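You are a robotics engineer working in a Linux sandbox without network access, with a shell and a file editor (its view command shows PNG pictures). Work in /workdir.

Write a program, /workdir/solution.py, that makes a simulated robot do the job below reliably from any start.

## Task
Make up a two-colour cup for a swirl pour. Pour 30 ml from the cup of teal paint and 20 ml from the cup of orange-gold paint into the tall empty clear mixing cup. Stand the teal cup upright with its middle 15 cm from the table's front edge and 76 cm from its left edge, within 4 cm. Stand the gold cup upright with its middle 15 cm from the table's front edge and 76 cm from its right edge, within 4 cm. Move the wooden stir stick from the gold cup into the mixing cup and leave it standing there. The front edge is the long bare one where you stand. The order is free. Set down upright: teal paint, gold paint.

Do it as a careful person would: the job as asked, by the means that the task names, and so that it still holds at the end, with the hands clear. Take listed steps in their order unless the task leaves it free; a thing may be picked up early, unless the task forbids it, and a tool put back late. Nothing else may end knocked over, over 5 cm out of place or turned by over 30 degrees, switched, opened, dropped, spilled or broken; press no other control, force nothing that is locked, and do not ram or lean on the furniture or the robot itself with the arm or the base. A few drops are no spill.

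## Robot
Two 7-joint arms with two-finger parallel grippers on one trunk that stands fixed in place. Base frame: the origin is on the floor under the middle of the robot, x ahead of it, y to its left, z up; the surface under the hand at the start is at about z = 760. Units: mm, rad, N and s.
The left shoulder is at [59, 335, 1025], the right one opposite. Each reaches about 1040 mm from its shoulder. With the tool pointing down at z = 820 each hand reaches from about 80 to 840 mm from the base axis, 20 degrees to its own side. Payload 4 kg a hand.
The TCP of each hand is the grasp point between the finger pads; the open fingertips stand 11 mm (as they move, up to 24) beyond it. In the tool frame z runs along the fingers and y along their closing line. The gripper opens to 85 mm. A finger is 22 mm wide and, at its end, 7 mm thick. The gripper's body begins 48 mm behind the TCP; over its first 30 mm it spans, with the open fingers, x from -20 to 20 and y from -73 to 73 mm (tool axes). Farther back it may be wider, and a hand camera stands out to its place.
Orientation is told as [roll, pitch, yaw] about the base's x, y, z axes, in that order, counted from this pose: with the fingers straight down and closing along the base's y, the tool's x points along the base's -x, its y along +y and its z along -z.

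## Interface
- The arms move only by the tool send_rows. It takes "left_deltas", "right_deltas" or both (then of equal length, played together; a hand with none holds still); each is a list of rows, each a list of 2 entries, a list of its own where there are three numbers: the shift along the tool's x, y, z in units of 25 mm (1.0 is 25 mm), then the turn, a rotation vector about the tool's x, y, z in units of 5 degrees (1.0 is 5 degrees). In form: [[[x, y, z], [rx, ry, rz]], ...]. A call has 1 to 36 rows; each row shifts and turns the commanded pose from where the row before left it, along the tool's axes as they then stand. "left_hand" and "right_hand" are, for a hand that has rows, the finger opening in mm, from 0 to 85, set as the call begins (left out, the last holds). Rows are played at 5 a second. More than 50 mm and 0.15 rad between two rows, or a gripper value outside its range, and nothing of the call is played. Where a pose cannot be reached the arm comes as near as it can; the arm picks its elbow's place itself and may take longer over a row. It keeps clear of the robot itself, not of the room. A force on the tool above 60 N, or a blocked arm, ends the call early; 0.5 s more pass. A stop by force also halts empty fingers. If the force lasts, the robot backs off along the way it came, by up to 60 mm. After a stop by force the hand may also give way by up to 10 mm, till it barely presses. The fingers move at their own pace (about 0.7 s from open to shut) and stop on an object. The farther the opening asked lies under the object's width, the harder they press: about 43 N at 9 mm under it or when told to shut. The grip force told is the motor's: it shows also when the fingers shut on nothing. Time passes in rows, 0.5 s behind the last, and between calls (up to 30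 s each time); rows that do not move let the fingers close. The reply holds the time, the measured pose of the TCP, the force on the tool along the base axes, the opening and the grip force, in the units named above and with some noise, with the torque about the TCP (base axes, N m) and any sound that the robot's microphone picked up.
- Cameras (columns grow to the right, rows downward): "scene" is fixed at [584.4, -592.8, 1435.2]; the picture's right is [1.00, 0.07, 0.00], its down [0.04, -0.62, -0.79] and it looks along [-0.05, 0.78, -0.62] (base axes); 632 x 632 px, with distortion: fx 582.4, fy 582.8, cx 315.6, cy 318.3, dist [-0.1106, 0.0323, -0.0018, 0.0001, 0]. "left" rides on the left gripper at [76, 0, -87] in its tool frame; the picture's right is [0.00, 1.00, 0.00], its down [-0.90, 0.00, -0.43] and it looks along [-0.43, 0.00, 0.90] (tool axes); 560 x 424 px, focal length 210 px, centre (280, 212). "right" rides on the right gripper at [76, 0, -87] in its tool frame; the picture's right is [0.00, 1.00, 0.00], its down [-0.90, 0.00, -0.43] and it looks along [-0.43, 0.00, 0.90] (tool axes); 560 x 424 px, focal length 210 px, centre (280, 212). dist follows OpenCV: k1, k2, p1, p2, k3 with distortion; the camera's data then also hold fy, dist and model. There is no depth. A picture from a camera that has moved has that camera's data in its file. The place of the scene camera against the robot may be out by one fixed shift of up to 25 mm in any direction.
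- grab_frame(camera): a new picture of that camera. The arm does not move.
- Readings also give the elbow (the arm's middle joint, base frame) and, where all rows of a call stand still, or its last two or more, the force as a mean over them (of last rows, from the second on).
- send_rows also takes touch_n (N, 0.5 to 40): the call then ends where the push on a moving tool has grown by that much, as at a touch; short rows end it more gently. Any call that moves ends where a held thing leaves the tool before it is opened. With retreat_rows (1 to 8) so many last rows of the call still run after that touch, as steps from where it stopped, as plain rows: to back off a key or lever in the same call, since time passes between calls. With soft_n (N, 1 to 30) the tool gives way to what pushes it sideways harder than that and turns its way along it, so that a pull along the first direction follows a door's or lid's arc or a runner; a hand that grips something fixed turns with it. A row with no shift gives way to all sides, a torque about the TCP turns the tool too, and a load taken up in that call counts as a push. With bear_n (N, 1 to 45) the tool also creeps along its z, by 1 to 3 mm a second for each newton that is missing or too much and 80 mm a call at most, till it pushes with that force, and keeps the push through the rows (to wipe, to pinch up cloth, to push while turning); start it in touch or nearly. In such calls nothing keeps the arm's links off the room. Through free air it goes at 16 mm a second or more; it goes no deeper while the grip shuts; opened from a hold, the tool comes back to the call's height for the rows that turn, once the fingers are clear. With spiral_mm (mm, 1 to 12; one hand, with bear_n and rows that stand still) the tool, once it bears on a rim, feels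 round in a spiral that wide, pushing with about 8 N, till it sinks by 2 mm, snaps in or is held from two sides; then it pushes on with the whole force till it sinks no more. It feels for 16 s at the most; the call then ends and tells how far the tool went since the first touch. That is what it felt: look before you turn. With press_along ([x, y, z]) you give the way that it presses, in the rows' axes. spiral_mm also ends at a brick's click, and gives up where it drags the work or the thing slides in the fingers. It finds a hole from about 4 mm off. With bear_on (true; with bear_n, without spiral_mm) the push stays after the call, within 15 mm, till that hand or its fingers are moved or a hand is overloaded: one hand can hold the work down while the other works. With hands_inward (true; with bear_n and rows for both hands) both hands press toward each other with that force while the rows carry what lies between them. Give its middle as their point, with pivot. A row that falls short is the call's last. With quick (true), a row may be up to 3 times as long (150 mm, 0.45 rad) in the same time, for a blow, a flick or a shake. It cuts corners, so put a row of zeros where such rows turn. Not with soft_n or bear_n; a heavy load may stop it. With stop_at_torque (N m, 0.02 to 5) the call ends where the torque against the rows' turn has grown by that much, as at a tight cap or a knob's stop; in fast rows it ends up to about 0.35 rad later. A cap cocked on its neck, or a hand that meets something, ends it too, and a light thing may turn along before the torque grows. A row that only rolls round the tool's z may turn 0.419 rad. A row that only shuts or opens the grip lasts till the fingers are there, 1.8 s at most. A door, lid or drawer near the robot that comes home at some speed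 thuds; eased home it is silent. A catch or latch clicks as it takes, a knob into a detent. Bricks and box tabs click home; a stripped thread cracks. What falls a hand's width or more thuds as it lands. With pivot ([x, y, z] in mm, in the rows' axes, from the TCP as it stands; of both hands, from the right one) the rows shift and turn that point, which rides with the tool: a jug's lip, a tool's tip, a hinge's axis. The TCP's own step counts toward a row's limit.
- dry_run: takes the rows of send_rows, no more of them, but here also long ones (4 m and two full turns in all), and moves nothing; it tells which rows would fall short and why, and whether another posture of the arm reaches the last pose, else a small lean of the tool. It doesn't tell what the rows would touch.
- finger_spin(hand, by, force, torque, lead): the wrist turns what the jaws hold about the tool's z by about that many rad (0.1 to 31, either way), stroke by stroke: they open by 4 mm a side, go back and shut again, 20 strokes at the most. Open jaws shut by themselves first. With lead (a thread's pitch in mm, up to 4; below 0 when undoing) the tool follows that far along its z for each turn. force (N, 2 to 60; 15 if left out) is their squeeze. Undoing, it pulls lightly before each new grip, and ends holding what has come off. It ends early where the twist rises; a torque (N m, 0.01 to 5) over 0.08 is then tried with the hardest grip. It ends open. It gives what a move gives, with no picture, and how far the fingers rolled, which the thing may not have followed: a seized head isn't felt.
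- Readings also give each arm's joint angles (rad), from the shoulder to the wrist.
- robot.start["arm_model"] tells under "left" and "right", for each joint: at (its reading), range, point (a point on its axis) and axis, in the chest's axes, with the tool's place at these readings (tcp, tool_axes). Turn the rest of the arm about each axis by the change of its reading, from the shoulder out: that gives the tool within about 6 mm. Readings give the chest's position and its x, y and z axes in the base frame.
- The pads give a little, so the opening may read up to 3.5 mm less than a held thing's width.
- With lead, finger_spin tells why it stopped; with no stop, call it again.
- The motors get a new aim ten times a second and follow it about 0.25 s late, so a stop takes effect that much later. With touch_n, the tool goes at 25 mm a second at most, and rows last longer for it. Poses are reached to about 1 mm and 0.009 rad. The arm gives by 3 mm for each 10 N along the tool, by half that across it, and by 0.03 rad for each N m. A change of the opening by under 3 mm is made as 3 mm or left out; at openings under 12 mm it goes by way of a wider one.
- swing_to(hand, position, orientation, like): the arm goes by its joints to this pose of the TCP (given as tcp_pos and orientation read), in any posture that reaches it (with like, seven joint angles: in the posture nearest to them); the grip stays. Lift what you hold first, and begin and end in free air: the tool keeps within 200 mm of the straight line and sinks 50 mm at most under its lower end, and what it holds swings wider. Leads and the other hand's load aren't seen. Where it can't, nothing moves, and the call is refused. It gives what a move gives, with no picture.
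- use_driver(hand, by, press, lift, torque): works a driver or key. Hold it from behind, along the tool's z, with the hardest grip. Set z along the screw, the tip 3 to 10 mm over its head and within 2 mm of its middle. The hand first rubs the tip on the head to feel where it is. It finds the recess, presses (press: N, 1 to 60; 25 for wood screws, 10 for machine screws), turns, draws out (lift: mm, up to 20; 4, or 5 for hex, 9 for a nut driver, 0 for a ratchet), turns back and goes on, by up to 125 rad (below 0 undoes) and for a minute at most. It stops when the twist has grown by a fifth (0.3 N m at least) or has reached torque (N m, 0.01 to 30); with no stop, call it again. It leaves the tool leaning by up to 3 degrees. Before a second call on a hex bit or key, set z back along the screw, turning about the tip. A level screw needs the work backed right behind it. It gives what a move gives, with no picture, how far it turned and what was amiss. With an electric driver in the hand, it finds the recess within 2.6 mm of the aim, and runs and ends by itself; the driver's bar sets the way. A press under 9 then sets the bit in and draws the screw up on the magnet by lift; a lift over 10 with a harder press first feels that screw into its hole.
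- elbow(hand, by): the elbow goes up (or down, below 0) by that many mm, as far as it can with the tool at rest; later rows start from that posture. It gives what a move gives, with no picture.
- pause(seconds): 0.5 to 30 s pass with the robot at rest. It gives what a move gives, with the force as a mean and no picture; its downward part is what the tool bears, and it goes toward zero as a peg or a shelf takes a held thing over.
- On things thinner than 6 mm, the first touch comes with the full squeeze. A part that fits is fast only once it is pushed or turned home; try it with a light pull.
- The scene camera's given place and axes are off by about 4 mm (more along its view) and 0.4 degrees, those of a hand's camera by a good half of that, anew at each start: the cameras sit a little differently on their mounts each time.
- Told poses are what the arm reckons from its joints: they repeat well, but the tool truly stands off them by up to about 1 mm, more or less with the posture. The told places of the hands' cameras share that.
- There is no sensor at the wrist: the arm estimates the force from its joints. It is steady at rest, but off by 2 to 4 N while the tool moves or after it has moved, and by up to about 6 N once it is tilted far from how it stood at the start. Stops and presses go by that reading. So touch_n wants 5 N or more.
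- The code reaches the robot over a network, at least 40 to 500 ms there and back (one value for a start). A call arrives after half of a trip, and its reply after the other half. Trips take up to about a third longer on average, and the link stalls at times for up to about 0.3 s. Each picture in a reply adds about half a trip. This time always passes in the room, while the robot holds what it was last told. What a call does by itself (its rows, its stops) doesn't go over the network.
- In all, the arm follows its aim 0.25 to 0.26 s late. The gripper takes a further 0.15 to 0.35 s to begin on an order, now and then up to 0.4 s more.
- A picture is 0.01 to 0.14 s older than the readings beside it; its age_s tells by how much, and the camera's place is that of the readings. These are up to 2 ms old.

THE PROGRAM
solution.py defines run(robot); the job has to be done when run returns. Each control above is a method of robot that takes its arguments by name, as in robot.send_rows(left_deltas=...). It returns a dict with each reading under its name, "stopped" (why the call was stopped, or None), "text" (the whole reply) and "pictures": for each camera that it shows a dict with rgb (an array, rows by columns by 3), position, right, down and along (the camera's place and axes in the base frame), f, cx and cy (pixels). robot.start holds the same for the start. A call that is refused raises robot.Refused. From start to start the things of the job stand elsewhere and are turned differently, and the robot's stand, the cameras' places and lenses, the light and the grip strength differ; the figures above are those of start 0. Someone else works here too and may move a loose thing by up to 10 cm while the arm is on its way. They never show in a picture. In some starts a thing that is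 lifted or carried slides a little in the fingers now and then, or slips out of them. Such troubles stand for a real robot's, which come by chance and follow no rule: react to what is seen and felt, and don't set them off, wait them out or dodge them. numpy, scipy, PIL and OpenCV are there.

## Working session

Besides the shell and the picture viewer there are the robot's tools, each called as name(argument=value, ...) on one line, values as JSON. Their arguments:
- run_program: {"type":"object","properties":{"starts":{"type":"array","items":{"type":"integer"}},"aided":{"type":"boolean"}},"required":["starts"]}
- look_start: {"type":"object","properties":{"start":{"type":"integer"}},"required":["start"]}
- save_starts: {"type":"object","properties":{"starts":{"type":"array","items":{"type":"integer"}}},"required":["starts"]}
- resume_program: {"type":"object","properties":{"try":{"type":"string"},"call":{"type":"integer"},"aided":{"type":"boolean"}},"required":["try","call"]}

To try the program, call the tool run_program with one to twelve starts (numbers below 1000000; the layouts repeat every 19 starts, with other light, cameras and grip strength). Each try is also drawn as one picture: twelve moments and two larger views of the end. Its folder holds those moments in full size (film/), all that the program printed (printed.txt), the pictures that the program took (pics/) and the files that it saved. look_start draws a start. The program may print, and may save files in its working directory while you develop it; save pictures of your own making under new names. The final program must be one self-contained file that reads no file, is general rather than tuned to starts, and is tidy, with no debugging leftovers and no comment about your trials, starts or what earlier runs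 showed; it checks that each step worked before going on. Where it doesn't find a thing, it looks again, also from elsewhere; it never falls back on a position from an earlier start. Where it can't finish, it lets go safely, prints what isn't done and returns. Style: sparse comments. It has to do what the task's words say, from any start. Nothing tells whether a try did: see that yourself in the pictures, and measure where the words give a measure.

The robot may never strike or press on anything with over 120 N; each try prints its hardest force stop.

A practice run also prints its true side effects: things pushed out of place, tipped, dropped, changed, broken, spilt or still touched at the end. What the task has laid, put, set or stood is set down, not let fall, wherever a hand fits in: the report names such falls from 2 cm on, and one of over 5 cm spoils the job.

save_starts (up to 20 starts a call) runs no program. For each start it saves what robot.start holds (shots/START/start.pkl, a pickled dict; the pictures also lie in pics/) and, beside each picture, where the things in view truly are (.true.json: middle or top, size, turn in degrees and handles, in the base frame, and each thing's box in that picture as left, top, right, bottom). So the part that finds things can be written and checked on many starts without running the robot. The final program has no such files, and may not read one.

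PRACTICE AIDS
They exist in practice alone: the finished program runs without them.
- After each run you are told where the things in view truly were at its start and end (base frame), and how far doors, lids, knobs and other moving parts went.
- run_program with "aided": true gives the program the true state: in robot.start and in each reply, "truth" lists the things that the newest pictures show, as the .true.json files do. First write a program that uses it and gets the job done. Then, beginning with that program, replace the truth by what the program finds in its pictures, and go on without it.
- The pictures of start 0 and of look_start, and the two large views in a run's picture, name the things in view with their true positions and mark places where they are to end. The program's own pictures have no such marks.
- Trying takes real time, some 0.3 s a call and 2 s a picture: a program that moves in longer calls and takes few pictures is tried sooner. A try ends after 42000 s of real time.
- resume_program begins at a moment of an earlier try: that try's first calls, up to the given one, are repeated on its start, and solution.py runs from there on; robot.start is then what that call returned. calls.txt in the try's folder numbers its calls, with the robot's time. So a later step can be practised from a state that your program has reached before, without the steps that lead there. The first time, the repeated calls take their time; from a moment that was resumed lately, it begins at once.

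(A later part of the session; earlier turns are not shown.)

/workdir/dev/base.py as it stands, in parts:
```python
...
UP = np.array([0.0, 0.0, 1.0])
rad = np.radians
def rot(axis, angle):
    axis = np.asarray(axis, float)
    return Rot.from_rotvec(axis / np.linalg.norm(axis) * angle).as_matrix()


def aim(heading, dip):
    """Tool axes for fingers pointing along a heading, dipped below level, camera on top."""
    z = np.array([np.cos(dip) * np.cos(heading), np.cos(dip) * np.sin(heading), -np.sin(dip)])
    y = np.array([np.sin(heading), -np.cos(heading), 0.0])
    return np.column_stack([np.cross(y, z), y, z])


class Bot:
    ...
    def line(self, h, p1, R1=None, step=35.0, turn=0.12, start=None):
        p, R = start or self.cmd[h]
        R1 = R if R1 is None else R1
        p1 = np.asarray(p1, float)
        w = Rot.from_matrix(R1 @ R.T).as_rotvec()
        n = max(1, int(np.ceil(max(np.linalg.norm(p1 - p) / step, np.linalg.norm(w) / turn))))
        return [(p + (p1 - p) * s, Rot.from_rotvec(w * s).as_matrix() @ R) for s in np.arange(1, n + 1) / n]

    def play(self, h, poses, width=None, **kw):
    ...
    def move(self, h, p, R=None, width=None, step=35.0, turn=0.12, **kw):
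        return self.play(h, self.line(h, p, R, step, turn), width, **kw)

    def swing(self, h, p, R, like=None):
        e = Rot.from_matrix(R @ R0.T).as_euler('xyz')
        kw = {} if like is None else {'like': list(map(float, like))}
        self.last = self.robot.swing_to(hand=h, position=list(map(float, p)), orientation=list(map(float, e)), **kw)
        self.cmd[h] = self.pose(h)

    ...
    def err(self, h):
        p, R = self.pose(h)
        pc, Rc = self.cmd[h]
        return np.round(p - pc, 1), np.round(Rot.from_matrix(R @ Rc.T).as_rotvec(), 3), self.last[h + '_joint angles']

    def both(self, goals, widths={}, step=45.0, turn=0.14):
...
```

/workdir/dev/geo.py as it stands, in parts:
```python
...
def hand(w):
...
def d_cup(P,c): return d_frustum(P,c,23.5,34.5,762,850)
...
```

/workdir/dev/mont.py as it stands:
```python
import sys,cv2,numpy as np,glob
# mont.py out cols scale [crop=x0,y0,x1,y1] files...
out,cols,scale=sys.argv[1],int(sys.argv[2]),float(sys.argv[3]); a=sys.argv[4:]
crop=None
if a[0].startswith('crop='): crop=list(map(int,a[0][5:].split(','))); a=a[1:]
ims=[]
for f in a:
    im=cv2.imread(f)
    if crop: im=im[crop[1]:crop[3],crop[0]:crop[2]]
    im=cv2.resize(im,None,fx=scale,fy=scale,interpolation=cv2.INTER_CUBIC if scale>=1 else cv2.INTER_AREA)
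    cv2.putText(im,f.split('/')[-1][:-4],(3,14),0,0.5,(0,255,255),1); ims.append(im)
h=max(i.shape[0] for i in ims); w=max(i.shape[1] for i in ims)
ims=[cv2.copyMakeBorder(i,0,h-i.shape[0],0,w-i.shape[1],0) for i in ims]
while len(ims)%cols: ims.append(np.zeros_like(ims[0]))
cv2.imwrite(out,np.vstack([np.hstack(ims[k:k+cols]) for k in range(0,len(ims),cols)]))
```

run_program(starts=[1,2,4], aided=true)

```text
start 1: the program ran to its end; ended at 52 s after 29 calls; force stops 0; side effects: none; picture: runs/006_start1/film.png
truly, at the start (base frame, mm): teal paint cup middle [821.0, 154.0, 806.0], turned -90.0 degrees; empty mixing cup middle [691.0, 19.0, 806.0], turned 140.0 degrees; bare table front top [467.0, 0.0, 760.0], turned -90.0 degrees; gold paint cup middle [834.0, -130.0, 806.0], turned -90.0 degrees; gold stir stick middle [831.0, -111.0, 831.0], turned -173.0 degrees; cup pour top [691.0, 19.0, 766.0], turned 140.0 degrees
truly, at the end (base frame, mm): teal paint cup middle [821.0, 154.0, 806.0], turned -90.0 degrees; empty mixing cup middle [691.0, 19.0, 806.0], turned 140.0 degrees; bare table front top [467.0, 0.0, 760.0], turned -90.0 degrees; gold paint cup middle [739.0, -492.0, 824.0], turned -115.0 degrees; gold stir stick middle [746.0, -475.0, 849.0], turned 157.0 degrees; cup pour top [691.0, 19.0, 766.0], turned 140.0 degrees; kitchen scale tare button middle [639.0, -555.0, 781.0], slid to -0.0 (shut 0.0, open 2.0); kitchen scale middle [725.0, -500.0, 771.0], turned -90.0 degrees; white stir stick middle [823.0, -248.0, 825.0], turned -103.0 degrees; teal stir stick middle [823.0, 174.0, 831.0], turned 176.0 degrees; measuring jug middle [847.0, -265.0, 822.0], turned 133.0 degrees; copper stir stick middle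 [816.0, 274.0, 831.0], turned -169.0 degrees; copper paint cup middle [819.0, 255.0, 806.0], turned -90.0 degrees; spinner switch middle [608.0, -760.0, 784.0], turned to -12.0 degrees (shut -12.0, open 12.0); violet stir stick middle [833.0, 74.0, 831.0], turned 161.0 degrees; violet paint cup middle [826.0, 56.0, 806.0], turned -90.0 degrees
truly, parts that move: gold bottle lid turns from 0 (shut) to 150 (open) degrees: 0 at the start, 0 to 0 on the way, 0 at the end; kitchen scale tare button slides from 0 (shut) to 2 (open) mm: -0 at the start, -0 to -0 on the way, -0 at the end; spinner plate turns from 0 (shut) to 360 (open) degrees: -0 at the start, -0 to -0 on the way, -0 at the end; spinner switch turns from -12 (shut) to 12 (open) degrees: -12 at the start, -12 to -12 on the way, -12 at the end
start 0.0 []
edges 5.2 []
(array([ 0.1, -8.3, -1.6]), array([-0.004,  0.   ,  0.   ]), [1.686, -0.846, 1.22, 1.232, 0.913, 2.053, 3.063]) (array([ 0.8,  7.7, -1.6]), array([ 0.002, -0.   , -0.002]), [-1.379, 0.848, -1.881, 1.18, 0.937, 2.054, 3.061])
look 5.2 []
look 5.2 []
swing 15.2 []
swing 22.7 []
(array([0. , 0.2, 0. ]), array([0., 0., 0.]), [0.665, 0.185, 0.405, 2.265, -0.136, -0.164, 0.023]) (array([0., 0., 0.]), array([0., 0., 0.]), [-0.096, 0.218, -0.476, 2.241, -0.899, -0.271, 0.833])
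look 22.7 []
look 22.7 []
look 22.7 []
look 26.3 []
look 28.6 []
(array([ 0.4, -1. ,  0. ]), array([ 0.001,  0.002, -0.003]), [0.096, 1.213, -0.436, 1.569, -0.377, -0.951, 0.559])
look 32.2 []
57 59.7 7.3
54 57.8 13.5
51 55.5 15.6
look 36.8 [('gold paint cup', ([834.0, -131.0, 806.0], 0)), ('gold stir stick', ([835.0, -114.0, 832.0], 29))]
look 39.8 [('gold paint cup', ([725.0, -140.0, 811.0], 0)), ('gold stir stick', ([725.0, -122.0, 837.0], 29)), ('berry stir stick', ([823.0, -20.0, 830.0], 32))]
look 43.9 [('gold paint cup', ([738.0, -492.0, 841.0], 0)), ('gold stir stick', ([746.0, -476.0, 866.0], 29))]
stopped stopped in row 9 (right hand): the force on the tool changed by as much as was asked; the commanded pose now lies on the row's line, as far along as the tool got
[ -95.13817496 -358.54115249   18.805859  ]
look 51.6 [('gold paint cup', ([739.0, -492.0, 824.0], 0)), ('gold stir stick', ([746.0, -475.0, 849.0], 30))]

start 2: the program ran to its end; ended at 41 s after 29 calls; force stops 0; side effects: none; picture: runs/006_start2/film.png
truly, at the start (base frame, mm): teal paint cup middle [721.0, 104.0, 806.0], turned -90.0 degrees; empty mixing cup middle [551.0, -65.0, 806.0], turned 175.0 degrees; bare table front top [367.0, -50.0, 760.0], turned -90.0 degrees; gold paint cup middle [733.0, -180.0, 806.0], turned -90.0 degrees; gold stir stick middle [731.0, -161.0, 831.0], turned -173.0 degrees; cup pour top [551.0, -65.0, 766.0], turned 175.0 degrees; small riser cup middle [620.0, 670.0, 788.0], turned -90.0 degrees; small riser cup middle [620.0, 500.0, 788.0], turned -90.0 degrees; blank canvas middle [705.0, 585.0, 819.0], turned -90.0 degrees; drip tray middle [705.0, 585.0, 773.0], turned -90.0 degrees; white stir stick middle [723.0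, -298.0, 825.0], turned -103.0 degrees; measuring jug middle [747.0, -315.0, 822.0], turned 133.0 degrees; small riser cup middle [790.0, 670.0, 788.0], turned -90.0 degrees
truly, at the end (base frame, mm): teal paint cup middle [721.0, 104.0, 806.0], turned -90.0 degrees; empty mixing cup middle [551.0, -65.0, 806.0], turned 175.0 degrees; bare table front top [367.0, -50.0, 760.0], turned -90.0 degrees; gold paint cup middle [640.0, -541.0, 824.0], turned -114.0 degrees; gold stir stick middle [646.0, -523.0, 849.0], turned 161.0 degrees; cup pour top [551.0, -65.0, 766.0], turned 175.0 degrees; kitchen scale tare button middle [539.0, -605.0, 781.0], slid to -0.0 (shut 0.0, open 2.0); kitchen scale middle [625.0, -550.0, 771.0], turned -90.0 degrees; copper stir stick middle [716.0, 224.0, 831.0], turned -169.0 degrees; teal stir stick middle [723.0, 124.0, 831.0], turned 176.0 degrees; copper paint cup middle [719.0, 205.0, 806.0], turned -90.0 degrees; violet stir stick middle [733.0, 24.0, 831.0], turned 161.0 degrees; white stir stick middle [723.0, -298.0, 825.0], turned -103.0 degrees; measuring jug middle [747.0, -315.0, 822.0], turned 133.0 degrees; violet paint cup middle [726.0, 6.0, 806.0], turned -90.0 degrees; spinner switch middle [508.0, -810.0, 784.0], turned to -12.0 degrees (shut -12.0, open 12.0)
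truly, parts that move: kitchen scale tare button slides from 0 (shut) to 2 (open) mm: -0 at the start, -0 to -0 on the way, -0 at the end; spinner switch turns from -12 (shut) to 12 (open) degrees: -12 at the start, -12 to -12 on the way, -12 at the end; gold bottle lid turns from 0 (shut) to 150 (open) degrees: 0 at the start, 0 to 0 on the way, 0 at the end; spinner plate turns from 0 (shut) to 360 (open) degrees: -0 at the start, -0 to -0 on the way, -0 at the end
start 0.0 [('small riser cup', ([620.0, 500.0, 788.0], 180)), ('small riser cup', ([790.0, 670.0, 788.0], 180))]
edges 2.1 [('small riser cup', ([620.0, 670.0, 788.0], 180)), ('small riser cup', ([620.0, 500.0, 788.0], 180))]
(array([-0.7,  0. , -0.1]), array([ 0.   , -0.002,  0.002]), [-0.354, 0.302, 0.578, 1.203, -0.166, 1.681, -2.25]) (array([ 0.8,  6.3, -2.3]), array([0.003, 0.   , 0.   ]), [-1.381, 0.852, -1.88, 1.178, 0.937, 2.053, 3.065])
look 2.1 [('small riser cup', ([620.0, 670.0, 788.0], 180)), ('small riser cup', ([620.0, 500.0, 788.0], 180))]
look 2.1 [('small riser cup', ([620.0, 670.0, 788.0], 180)), ('small riser cup', ([620.0, 500.0, 788.0], 180))]
swing 8.4 []
swing 15.8 []
(array([ 0.4, -0.2,  0. ]), array([0.001, 0.002, 0.001]), [1.014, 0.223, 0.829, 2.271, 0.518, -0.182, -0.653]) (array([0., 0., 0.]), array([0., 0., 0.]), [-0.089, 0.218, -0.475, 2.239, -0.925, -0.276, 0.852])
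look 15.8 []
look 15.8 []
look 15.8 []
look 17.8 []
look 19.6 []
(array([-0.1,  0.6, -0.7]), array([0.004, 0.   , 0.003]), [0.147, 1.108, -0.248, 1.97, -0.264, -1.197, 0.244])
look 22.2 []
57 59.6 4.5
54 58.0 10.5
51 55.2 10.1
look 27.0 [('gold paint cup', ([734.0, -179.0, 806.0], 0)), ('gold stir stick', ([732.0, -162.0, 832.0], 29))]
look 29.6 [('gold paint cup', ([624.0, -188.0, 811.0], 1)), ('gold stir stick', ([622.0, -170.0, 837.0], 29)), ('berry stir stick', ([723.0, -70.0, 830.0], 32))]
look 33.6 [('gold paint cup', ([639.0, -541.0, 840.0], 0)), ('gold stir stick', ([645.0, -524.0, 866.0], 29))]
stopped stopped in row 9 (right hand): the force on the tool changed by as much as was asked; the commanded pose now lies on the row's line, as far along as the tool got
[ -94.03817496 -357.24115249   17.205859  ]
look 40.4 [('gold paint cup', ([640.0, -541.0, 824.0], 0)), ('gold stir stick', ([646.0, -523.0, 849.0], 30))]

start 4: the program ran to its end; ended at 54 s after 29 calls; force stops 0; side effects: cup gold broken; picture: runs/006_start4/film.png
truly, at the start (base frame, mm): teal paint cup middle [721.0, 154.0, 806.0], turned -90.0 degrees; empty mixing cup middle [597.0, 10.0, 806.0], turned 104.0 degrees; bare table front top [367.0, 0.0, 760.0], turned -90.0 degrees; gold paint cup middle [734.0, -130.0, 806.0], turned -90.0 degrees; gold stir stick middle [731.0, -111.0, 831.0], turned -173.0 degrees; cup pour top [597.0, 10.0, 766.0], turned 104.0 degrees
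truly, at the end (base frame, mm): teal paint cup middle [721.0, 154.0, 806.0], turned -90.0 degrees; empty mixing cup middle [597.0, 10.0, 806.0], turned 104.0 degrees; bare table front top [367.0, 0.0, 760.0], turned -90.0 degrees; gold paint cup middle [640.0, -491.0, 824.0], turned -114.0 degrees; gold stir stick middle [645.0, -474.0, 850.0], turned 162.0 degrees; cup pour top [597.0, 10.0, 766.0], turned 104.0 degrees; kitchen scale tare button middle [539.0, -555.0, 781.0], slid to -0.0 (shut 0.0, open 2.0); kitchen scale middle [625.0, -500.0, 771.0], turned -90.0 degrees; teal stir stick middle [723.0, 174.0, 831.0], turned 176.0 degrees; copper stir stick middle [716.0, 274.0, 831.0], turned -169.0 degrees; copper paint cup middle [719.0, 255.0, 806.0], turned -90.0 degrees; violet stir stick middle [733.0, 74.0, 831.0], turned 161.0 degrees; violet paint cup middle [726.0, 56.0, 806.0], turned -90.0 degrees; white stir stick middle [723.0, -248.0, 825.0], turned -103.0 degrees; measuring jug middle [747.0, -265.0, 822.0], turned 133.0 degrees; berry stir stick middle [723.0, -20.0, 830.0], turned -171.0 degrees
truly, parts that move: kitchen scale tare button slides from 0 (shut) to 2 (open) mm: -0 at the start, -0 to -0 on the way, -0 at the end; spinner switch turns from -12 (shut) to 12 (open) degrees: -12 at the start, -12 to -12 on the way, -12 at the end; gold bottle lid turns from 0 (shut) to 150 (open) degrees: 0 at the start, 0 to 0 on the way, 0 at the end; spinner plate turns from 0 (shut) to 360 (open) degrees: -0 at the start, -0 to -0 on the way, -0 at the end
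start 0.0 []
edges 5.4 [('small riser cup', ([620.0, 720.0, 788.0], 180))]
(array([-1.8, -9. ,  0.2]), array([ 0.002, -0.   , -0.002]), [1.681, -0.841, 1.216, 1.236, 0.911, 2.054, 3.065]) (array([ 0.9,  8. , -1.2]), array([ 0.   ,  0.   , -0.001]), [-1.379, 0.846, -1.88, 1.178, 0.935, 2.053, 3.063])
look 5.4 [('small riser cup', ([620.0, 550.0, 788.0], 180)), ('small riser cup', ([620.0, 720.0, 788.0], 180))]
look 5.4 [('small riser cup', ([620.0, 550.0, 788.0], 180)), ('small riser cup', ([620.0, 720.0, 788.0], 180))]
swing 16.4 []
swing 24.1 []
(array([0.1, 0.4, 0.1]), array([-0.   , -0.002,  0.   ]), [0.679, 0.187, 0.415, 2.262, -0.176, -0.159, 0.058]) (array([0., 0., 0.]), array([0., 0., 0.]), [-0.058, 0.215, -0.438, 2.243, -0.892, -0.272, 0.815])
look 24.1 []
look 24.1 []
look 24.1 []
look 26.5 []
look 28.8 []
(array([-0.8, -0. , -0.4]), array([-0.002,  0.002, -0.003]), [0.278, 1.11, -0.234, 1.906, -0.401, -1.164, 0.264])
look 31.8 []
57 59.5 6.4
54 56.9 6.3
51 54.5 7.9
look 38.0 [('gold paint cup', ([735.0, -129.0, 806.0], 0)), ('gold stir stick', ([733.0, -112.0, 833.0], 28))]
look 41.7 [('gold paint cup', ([625.0, -137.0, 812.0], 0)), ('gold stir stick', ([623.0, -120.0, 838.0], 28)), ('berry stir stick', ([723.0, -20.0, 830.0], 32))]
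look 45.9 [('gold paint cup', ([640.0, -491.0, 840.0], 0)), ('gold stir stick', ([645.0, -474.0, 866.0], 28))]
stopped stopped in row 9 (right hand): the force on the tool changed by as much as was asked; the commanded pose now lies on the row's line, as far along as the tool got
[ -95.63817496 -358.04115249   17.905859  ]
look 53.7 [('gold paint cup', ([640.0, -491.0, 824.0], 0)), ('gold stir stick', ([645.0, -474.0, 850.0], 29))]
```

```bash
cd /workdir; ls -l --time-style=full-iso runs/*/ | grep -e printed -e solution.py -e runs | awk '{print $1,substr($7,1,8),$9}' | tail -9
```

```text
runs/006_start1/:  
-rw-r--r-- 23:10:30 printed.txt
-rw-r--r-- 23:09:03 solution.py
runs/006_start2/:  
-rw-r--r-- 23:10:21 printed.txt
-rw-r--r-- 23:09:03 solution.py
runs/006_start4/:  
-rw-r--r-- 23:10:40 printed.txt
-rw-r--r-- 23:09:03 solution.py
```

```bash
cd /workdir; python3 dev/mont.py dev/v.png 4 0.85 $(for s in 1 2 4; do ls runs/006_start$s/pics/*right.png | tail -n 1; done) $(ls runs/006_start4/pics/*left.png | tail -n 2) $(ls runs/006_start4/pics/*right.png | tail -n +2 | head -7)
```

```text
(no output)
```

View /workdir/dev/v.png

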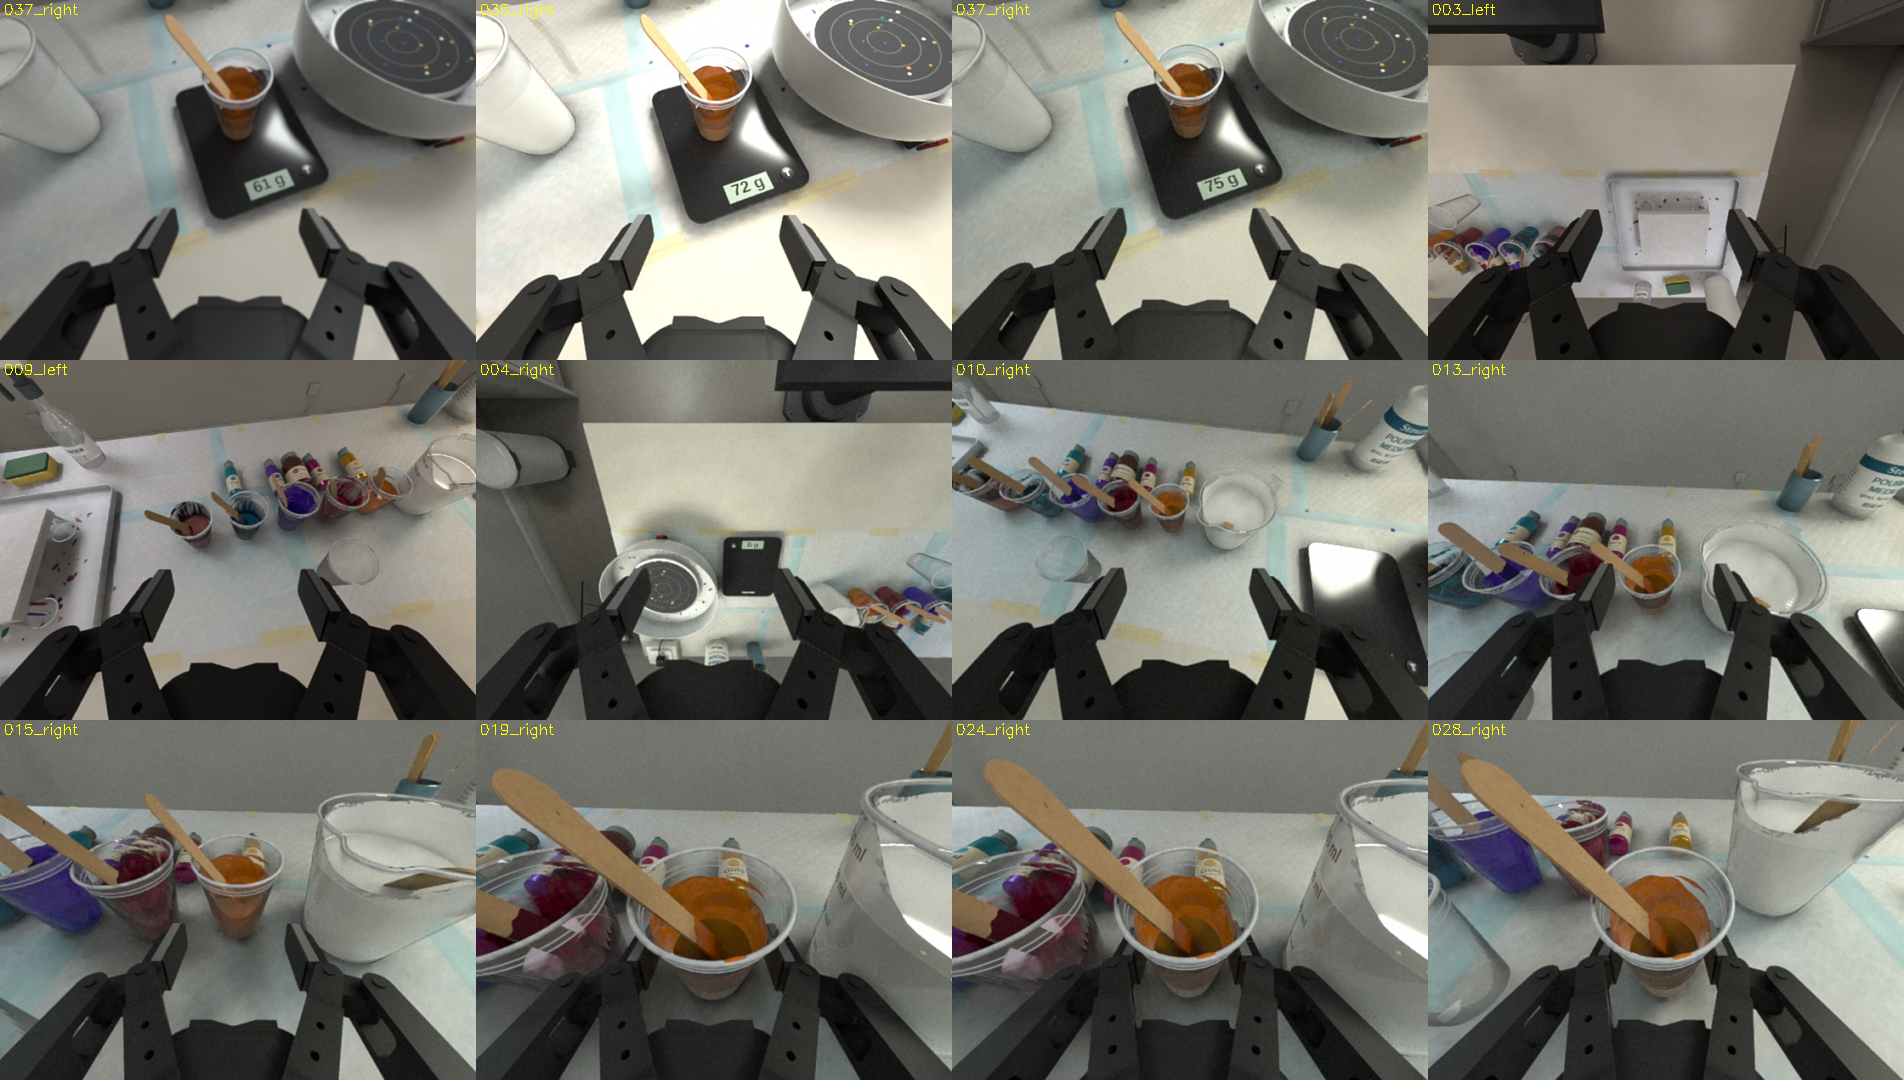

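```bash
cd /workdir/dev; cat > opt2.py <<'EOF'
from geo import *
H=hand(58); R=aim(0,rad(20)); tcp=np.array([0,0,-48.])-R[:,2]*7
a=np.linspace(0,2*np.pi,48,endpoint=False)
cup=np.vstack([np.column_stack([r*np.cos(a),r*np.sin(a),np.full(48,z)]) for z,r in [(z,34.5+z/8) for z in range(-88,0,4)]+[(0,36.5),(-3,36.5)]])
P=np.vstack([tcp+H@R.T,cup])
for phi in (-40,-50,-60,-75):
    u=np.array([np.cos(rad(phi)),np.sin(rad(phi)),0]); ax=np.cross(UP,u); out=[]
    for t in (0,10,20,30,40,45,50,55,60,65,70,75,80,85,90):
        ul=np.interp(t,[0,50],[-58,0])
        Q=(P-u*36.5)@rot(ax,rad(t)).T+u*ul
        for z in range(0,90):
            W=Q+[0,0,850+z]
            if d_cup(W,(0,0)).min()>7 and W[:,2].min()>768: break
        out.append((t,z))
    print(phi,out)
EOF
python3 opt2.py
cat > e6.py <<'EOF'

LIKE = [0.3, 0.3, 0.2, 2.2, 0.0, -0.4, 0.0]
def run(robot):
    b = Bot(robot)
    T = {t['name']: t for t in robot.start['truth']}
    tab = np.array(T['bare table front']['top'])
    old = {}
    def note(tag, r=None, held=None):
        r = r or b.last
        out = []
        for x in r.get('truth', []):
            if 'riser' in x['name']: continue
            v = (x.get('centre'), x.get('tilt'))
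            if v[0] and x['name'] in old and (np.abs(np.subtract(old[x['name']][0], v[0])).max() > 1.5) and not (held and x['name'].startswith(held)): out.append((x['name'], old[x['name']], v))
            old[x['name']] = v; T[x['name']] = x
        if out: print('MOVED', tag, b.last['clock'], out)
    def look(h, tag, held=None):
        note(tag, robot.grab_frame(camera=h), held)
    def inhand(h, name, tag):
        p, R = b.pose(h)
        print(tag, b.last['clock'], np.round(R.T @ (np.array(T[name]['centre']) - p)), T[name]['tilt'], b.last[h + '_width'], b.last[h + '_gripper_force'], np.round(b.last[h + '_joint angles'], 1), np.abs(b.err(h)[0]).max())
    def path(h, pts, step=25, turn=0.08, **kw):
        out, cur = [], b.cmd[h]
        for p, R in pts:
            out += b.line(h, p, R, step, turn, start=cur); cur = out[-1]
        return b.play(h, out, **kw)
    note('start')
    for h, s in (('left', 1), ('right', -1)):
        b.swing(h, [480, s * 560, 1060], aim(s * rad(55), rad(25)), LIKE)
        look(h, 'corner')
    park = {h: (np.array([560, s * 260, 1010.]), aim(-s * rad(25), rad(25))) for h, s in (('left', 1), ('right', -1))}
    b.both(park)
    look('left', 'survey'); look('right', 'survey'); look('scene', 'survey')
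    for name, h, s, hd, hp in (('teal', 'left', 1, 2, -15), ('gold', 'right', -1, 4, 10)):
        cn = name + ' paint cup'
        R = aim(rad(hd), rad(20))
        G = lambda: np.array(T[cn]['centre']) + [0, 0, 44 - 48] - R[:, 2] * 7
        b.move(h, G() - R[:, 2] * 70 + [0, 0, 110], R, width=70)
        look(h, name + ' high')
        b.move(h, G() - R[:, 2] * 70, R, step=25)
        look(h, name + ' pre')
        g = G()
        b.move(h, g - R[:, 2] * 70, R, step=20)
        b.move(h, g, R, step=12)
        look(h, name + ' at')
        b.play(h, [b.cmd[h]] * 2, width=57.5)
        look(h, name + ' shut', name); inhand(h, cn, 'shut')
        path(h, [(g + [0, 0, 8], R), (g + [-100, -100 * np.tan(rad(hd)), 8], R)], step=15)
        look(h, name + ' out', name); inhand(h, cn, 'out')
        mix = np.array(T['empty mixing cup']['centre'])
        R1 = aim(rad(hp), rad(20)); ua = rad(hp - 60); u = np.array([np.cos(ua), np.sin(ua), 0]); ax = np.cross(UP, u)
        lip_t = R1.T @ (36.5 * u + 48 * UP + R1[:, 2] * 7)
        def pose(t):
            lip = mix + u * np.interp(t, [0, 50], [-66, 0]) + UP * (44 + np.interp(t, [0, 20, 40, 50, 60, 70, 80, 90], [8, 30, 50, 52, 41, 30, 22, 16]))
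            Rt = rot(ax, rad(t)) @ R1
            return lip - Rt @ lip_t, Rt
        z = g[2] + 8
        p0 = pose(0)[0]
        if name == 'teal': path(h, [([p0[0], g[1] + 10, z], R), pose(0)])
        else: path(h, [([mix[0] - 125, g[1] - 20, z], R), ([mix[0] - 125, p0[1], z], R1), pose(0)])
        look(h, name + ' ready', name); inhand(h, cn, 'ready')
        b.play(h, [pose(t) for t in np.arange(3, 46, 3)])
        look(h, name + ' tilted', name); inhand(h, cn, 'tilted'); print('   stick', T[name + ' stir stick'])
        b.play(h, [pose(t) for t in np.arange(42, -1, -3)])
        look(h, name + ' back', name); inhand(h, cn, 'back')
        R2 = aim(-s * rad(80), rad(20))
        goal = np.array([tab[0] + 23, tab[1] + s * 150, g[2] - 2]) - R2[:, 2] * [7, 7, 0]
        via = [([mix[0] - 125, p0[1], z], R1), ([mix[0] - 125, mix[1] - 60, z], aim(rad(40), rad(20)))] if name == 'gold' else [([p0[0], goal[1], z], aim(rad(-45), rad(20)))]
        path(h, via + [(goal + [0, 0, 10], R2)], turn=0.1)
        look(h, name + ' goal', name); inhand(h, cn, 'goal')
        b.move(h, goal, step=4)
        b.play(h, [b.cmd[h]] * 2, width=85)
        path(h, [(goal - R2[:, 2] * 70, R2)], step=20)
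        look(h, name + ' left', name)
        path(h, [(goal - R2[:, 2] * 70 + [0, 0, 110], aim(-s * rad(80), rad(30)))], step=30)
        look(h, name + ' left2'); print('   stick', T[name + ' stir stick'], T[cn]['centre'])
        if name == 'teal': b.move(h, park[h][0] + [0, 80, 0], aim(rad(-60), rad(25)))
    h = 'right'; look('left', 'stick'); look('scene', 'stick')
    st = T['gold stir stick']; c = np.array(st['centre']); cup = np.array(T['gold paint cup']['centre'])
    y = rad(st['yaw']); e = np.array([np.cos(y), np.sin(y), 0]); l = np.cross(UP, e)
    if l @ (c - cup) < 0: l = -l
    a = l * np.sin(rad(st['tilt'])) + UP * np.cos(rad(st['tilt']))
    if e @ b.cmd[h][1][:, 0] < 0: e = -e
    R = np.column_stack([e, np.cross(-a, e), -a]); g = c + a * 69
    b.move(h, g + a * 70, R, width=30)
    look(h, 'stick pre')
    b.move(h, g, R, step=15)
    b.play(h, [b.cmd[h]] * 2, width=0)
    look(h, 'stick shut', 'gold stir'); inhand(h, 'gold stir stick', 'stick shut')
    b.move(h, g + a * 20 + [0, 0, 100], step=20)
    look(h, 'stick up', 'gold stir'); inhand(h, 'gold stir stick', 'stick up')
    mix = np.array(T['empty mixing cup']['centre'])
    l = np.array([60, -335, 0]) - mix * [1, 1, 0]; l /= np.linalg.norm(l)
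    a = l * np.sin(rad(25)) + UP * np.cos(rad(25)); e2 = np.cross(UP, l)
    if e2 @ e < 0: e2 = -e2
    R = np.column_stack([e2, np.cross(-a, e2), -a]); foot = mix - l * 12 - UP * 39
    b.move(h, foot + l * 14 + a * 144 + UP * 110, R, step=25, turn=0.1)
    look(h, 'stick over', 'gold stir'); inhand(h, 'gold stir stick', 'stick over'); look('left', 'stick over', 'gold stir')
    path(h, [(foot + l * 14 + a * 144 + UP * 60, R), (foot + a * 144 + UP * 10, R), (foot + a * 144, R)], step=12)
    b.play(h, [b.cmd[h]] * 2, width=26)
    b.move(h, foot + a * 220, step=15)
    look(h, 'end', 'gold stir'); look('left', 'end'); print(T['gold stir stick'], T['empty mixing cup']['centre'])
EOF
cat base.py e6.py > ../solution.py
```

```text
-40 [(0, 7), (10, 3), (20, 14), (30, 26), (40, 30), (45, 33), (50, 32), (55, 28), (60, 24), (65, 19), (70, 14), (75, 10), (80, 8), (85, 8), (90, 7)]
-50 [(0, 7), (10, 3), (20, 14), (30, 26), (40, 38), (45, 37), (50, 36), (55, 32), (60, 28), (65, 25), (70, 20), (75, 16), (80, 11), (85, 8), (90, 7)]
-60 [(0, 7), (10, 3), (20, 14), (30, 26), (40, 42), (45, 41), (50, 40), (55, 35), (60, 31), (65, 28), (70, 24), (75, 20), (80, 16), (85, 12), (90, 9)]
-75 [(0, 7), (10, 3), (20, 14), (30, 46), (40, 47), (45, 46), (50, 45), (55, 39), (60, 34), (65, 30), (70, 26), (75, 23), (80, 19), (85, 16), (90, 12)]
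```

```bash
cd /workdir && ls && ls dev runs && cat dev/base.py && cat dev/e6.py
```

```text
dev
pics
runs
shots
solution.py
start0
dev:
a.png
b.png
base.py
cam.py
e1.py
e2.py
e3.py
e4.py
e5.py
e6.py
geo.py
m0.png
m12.png
m18.png
m6.png
mont.py
opt1.py
opt2.py
v.png
v2.png

runs:
002_start0
003_start0
004_start0
005_start0
006_start1
006_start2
006_start4
import time
import numpy as np
import cv2
from scipy.spatial.transform import Rotation as Rot

R0 = np.diag([-1.0, 1.0, -1.0])
UP = np.array([0.0, 0.0, 1.0])
rad = np.radians


def rot(axis, angle):
    axis = np.asarray(axis, float)
    return Rot.from_rotvec(axis / np.linalg.norm(axis) * angle).as_matrix()


def aim(heading, dip):
    """Tool axes for fingers pointing along a heading, dipped below level, camera on top."""
    z = np.array([np.cos(dip) * np.cos(heading), np.cos(dip) * np.sin(heading), -np.sin(dip)])
    y = np.array([np.sin(heading), -np.cos(heading), 0.0])
    return np.column_stack([np.cross(y, z), y, z])


class Bot:
    def __init__(self, robot):
        self.robot = robot
        self.last = robot.start
        self.cmd = {h: self.pose(h) for h in ('left', 'right')}

    def pose(self, h):
        return (np.array(self.last[h + '_tcp_pos'], float),
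                Rot.from_euler('xyz', self.last[h + '_orientation']).as_matrix() @ R0)

    def rows(self, h, poses):
        p, R = self.cmd[h]
        out = []
        for p1, R1 in poses:
            out.append([list(map(float, R.T @ (p1 - p) / 25)),
                        list(map(float, Rot.from_matrix(R.T @ R1).as_rotvec() / rad(5)))])
            p, R = p1, R1
        return out

    def line(self, h, p1, R1=None, step=35.0, turn=0.12, start=None):
        p, R = start or self.cmd[h]
        R1 = R if R1 is None else R1
        p1 = np.asarray(p1, float)
        w = Rot.from_matrix(R1 @ R.T).as_rotvec()
        n = max(1, int(np.ceil(max(np.linalg.norm(p1 - p) / step, np.linalg.norm(w) / turn))))
        return [(p + (p1 - p) * s, Rot.from_rotvec(w * s).as_matrix() @ R) for s in np.arange(1, n + 1) / n]

    def play(self, h, poses, width=None, **kw):
        for i in range(0, len(poses), 36):
            part = poses[i:i + 36]
            args = {h + '_deltas': self.rows(h, part)}
            if width is not None:
                args[h + '_hand'] = float(width)
            self.last = self.robot.send_rows(**args, **kw)
            self.cmd[h] = part[-1]
            if self.last['stopped']:
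                print('stopped', self.last['stopped'])
                self.cmd[h] = self.pose(h)
                return False
        return True

    def move(self, h, p, R=None, width=None, step=35.0, turn=0.12, **kw):
        return self.play(h, self.line(h, p, R, step, turn), width, **kw)

    def swing(self, h, p, R, like=None):
        e = Rot.from_matrix(R @ R0.T).as_euler('xyz')
        kw = {} if like is None else {'like': list(map(float, like))}
        self.last = self.robot.swing_to(hand=h, position=list(map(float, p)), orientation=list(map(float, e)), **kw)
        self.cmd[h] = self.pose(h)

    def look(self, cam):
        return self.robot.grab_frame(camera=cam)['pictures'][cam]

    def err(self, h):
        p, R = self.pose(h)
        pc, Rc = self.cmd[h]
        return np.round(p - pc, 1), np.round(Rot.from_matrix(R @ Rc.T).as_rotvec(), 3), self.last[h + '_joint angles']

    def both(self, goals, widths={}, step=45.0, turn=0.14):
        n = max(len(self.line(h, *g, step, turn)) for h, g in goals.items())
        paths = {}
        for h, (p1, R1) in goals.items():
            p, R = self.cmd[h]
            w = Rot.from_matrix(R1 @ R.T).as_rotvec()
            paths[h] = [(p + (np.asarray(p1) - p) * s, Rot.from_rotvec(w * s).as_matrix() @ R) for s in np.arange(1, n + 1) / n]
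        self.last = self.robot.send_rows(**{h + '_deltas': self.rows(h, q) for h, q in paths.items()})
        for h in goals:
            self.cmd[h] = self.pose(h) if self.last['stopped'] else paths[h][-1]

LIKE = [0.3, 0.3, 0.2, 2.2, 0.0, -0.4, 0.0]
def run(robot):
    b = Bot(robot)
    T = {t['name']: t for t in robot.start['truth']}
    tab = np.array(T['bare table front']['top'])
    old = {}
    def note(tag, r=None, held=None):
        r = r or b.last
        out = []
        for x in r.get('truth', []):
            if 'riser' in x['name']: continue
            v = (x.get('centre'), x.get('tilt'))
            if v[0] and x['name'] in old and (np.abs(np.subtract(old[x['name']][0], v[0])).max() > 1.5) and not (held and x['name'].startswith(held)): out.append((x['name'], old[x['name']], v))
            old[x['name']] = v; T[x['name']] = x
        if out: print('MOVED', tag, b.last['clock'], out)
    def look(h, tag, held=None):
        note(tag, robot.grab_frame(camera=h), held)
    def inhand(h, name, tag):
        p, R = b.pose(h)
        print(tag, b.last['clock'], np.round(R.T @ (np.array(T[name]['centre']) - p)), T[name]['tilt'], b.last[h + '_width'], b.last[h + '_gripper_force'], np.round(b.last[h + '_joint angles'], 1), np.abs(b.err(h)[0]).max())
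    def path(h, pts, step=25, turn=0.08, **kw):
        out, cur = [], b.cmd[h]
        for p, R in pts:
            out += b.line(h, p, R, step, turn, start=cur); cur = out[-1]
        return b.play(h, out, **kw)
    note('start')
    for h, s in (('left', 1), ('right', -1)):
        b.swing(h, [480, s * 560, 1060], aim(s * rad(55), rad(25)), LIKE)
        look(h, 'corner')
    park = {h: (np.array([560, s * 260, 1010.]), aim(-s * rad(25), rad(25))) for h, s in (('left', 1), ('right', -1))}
    b.both(park)
    look('left', 'survey'); look('right', 'survey'); look('scene', 'survey')
    for name, h, s, hd, hp in (('teal', 'left', 1, 2, -15), ('gold', 'right', -1, 4, 10)):
        cn = name + ' paint cup'
        R = aim(rad(hd), rad(20))
        G = lambda: np.array(T[cn]['centre']) + [0, 0, 44 - 48] - R[:, 2] * 7
        b.move(h, G() - R[:, 2] * 70 + [0, 0, 110], R, width=70)
        look(h, name + ' high')
        b.move(h, G() - R[:, 2] * 70, R, step=25)
        look(h, name + ' pre')
        g = G()
        b.move(h, g - R[:, 2] * 70, R, step=20)
        b.move(h, g, R, step=12)
        look(h, name + ' at')
        b.play(h, [b.cmd[h]] * 2, width=57.5)
        look(h, name + ' shut', name); inhand(h, cn, 'shut')
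        path(h, [(g + [0, 0, 8], R), (g + [-100, -100 * np.tan(rad(hd)), 8], R)], step=15)
        look(h, name + ' out', name); inhand(h, cn, 'out')
        mix = np.array(T['empty mixing cup']['centre'])
        R1 = aim(rad(hp), rad(20)); ua = rad(hp - 60); u = np.array([np.cos(ua), np.sin(ua), 0]); ax = np.cross(UP, u)
        lip_t = R1.T @ (36.5 * u + 48 * UP + R1[:, 2] * 7)
        def pose(t):
            lip = mix + u * np.interp(t, [0, 50], [-66, 0]) + UP * (44 + np.interp(t, [0, 20, 40, 50, 60, 70, 80, 90], [8, 30, 50, 52, 41, 30, 22, 16]))
            Rt = rot(ax, rad(t)) @ R1
            return lip - Rt @ lip_t, Rt
        z = g[2] + 8
        p0 = pose(0)[0]
        if name == 'teal': path(h, [([p0[0], g[1] + 10, z], R), pose(0)])
        else: path(h, [([mix[0] - 125, g[1] - 20, z], R), ([mix[0] - 125, p0[1], z], R1), pose(0)])
        look(h, name + ' ready', name); inhand(h, cn, 'ready')
        b.play(h, [pose(t) for t in np.arange(3, 46, 3)])
        look(h, name + ' tilted', name); inhand(h, cn, 'tilted'); print('   stick', T[name + ' stir stick'])
        b.play(h, [pose(t) for t in np.arange(42, -1, -3)])
        look(h, name + ' back', name); inhand(h, cn, 'back')
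        R2 = aim(-s * rad(80), rad(20))
        goal = np.array([tab[0] + 23, tab[1] + s * 150, g[2] - 2]) - R2[:, 2] * [7, 7, 0]
        via = [([mix[0] - 125, p0[1], z], R1), ([mix[0] - 125, mix[1] - 60, z], aim(rad(40), rad(20)))] if name == 'gold' else [([p0[0], goal[1], z], aim(rad(-45), rad(20)))]
        path(h, via + [(goal + [0, 0, 10], R2)], turn=0.1)
        look(h, name + ' goal', name); inhand(h, cn, 'goal')
        b.move(h, goal, step=4)
        b.play(h, [b.cmd[h]] * 2, width=85)
        path(h, [(goal - R2[:, 2] * 70, R2)], step=20)
        look(h, name + ' left', name)
        path(h, [(goal - R2[:, 2] * 70 + [0, 0, 110], aim(-s * rad(80), rad(30)))], step=30)
        look(h, name + ' left2'); print('   stick', T[name + ' stir stick'], T[cn]['centre'])
        if name == 'teal': b.move(h, park[h][0] + [0, 80, 0], aim(rad(-60), rad(25)))
    h = 'right'; look('left', 'stick'); look('scene', 'stick')
    st = T['gold stir stick']; c = np.array(st['centre']); cup = np.array(T['gold paint cup']['centre'])
    y = rad(st['yaw']); e = np.array([np.cos(y), np.sin(y), 0]); l = np.cross(UP, e)
    if l @ (c - cup) < 0: l = -l
    a = l * np.sin(rad(st['tilt'])) + UP * np.cos(rad(st['tilt']))
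    if e @ b.cmd[h][1][:, 0] < 0: e = -e
    R = np.column_stack([e, np.cross(-a, e), -a]); g = c + a * 69
    b.move(h, g + a * 70, R, width=30)
    look(h, 'stick pre')
    b.move(h, g, R, step=15)
    b.play(h, [b.cmd[h]] * 2, width=0)
    look(h, 'stick shut', 'gold stir'); inhand(h, 'gold stir stick', 'stick shut')
    b.move(h, g + a * 20 + [0, 0, 100], step=20)
    look(h, 'stick up', 'gold stir'); inhand(h, 'gold stir stick', 'stick up')
    mix = np.array(T['empty mixing cup']['centre'])
    l = np.array([60, -335, 0]) - mix * [1, 1, 0]; l /= np.linalg.norm(l)
    a = l * np.sin(rad(25)) + UP * np.cos(rad(25)); e2 = np.cross(UP, l)
    if e2 @ e < 0: e2 = -e2
    R = np.column_stack([e2, np.cross(-a, e2), -a]); foot = mix - l * 12 - UP * 39
    b.move(h, foot + l * 14 + a * 144 + UP * 110, R, step=25, turn=0.1)
    look(h, 'stick over', 'gold stir'); inhand(h, 'gold stir stick', 'stick over'); look('left', 'stick over', 'gold stir')
    path(h, [(foot + l * 14 + a * 144 + UP * 60, R), (foot + a * 144 + UP * 10, R), (foot + a * 144, R)], step=12)
    b.play(h, [b.cmd[h]] * 2, width=26)
    b.move(h, foot + a * 220, step=15)
    look(h, 'end', 'gold stir'); look('left', 'end'); print(T['gold stir stick'], T['empty mixing cup']['centre'])
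```

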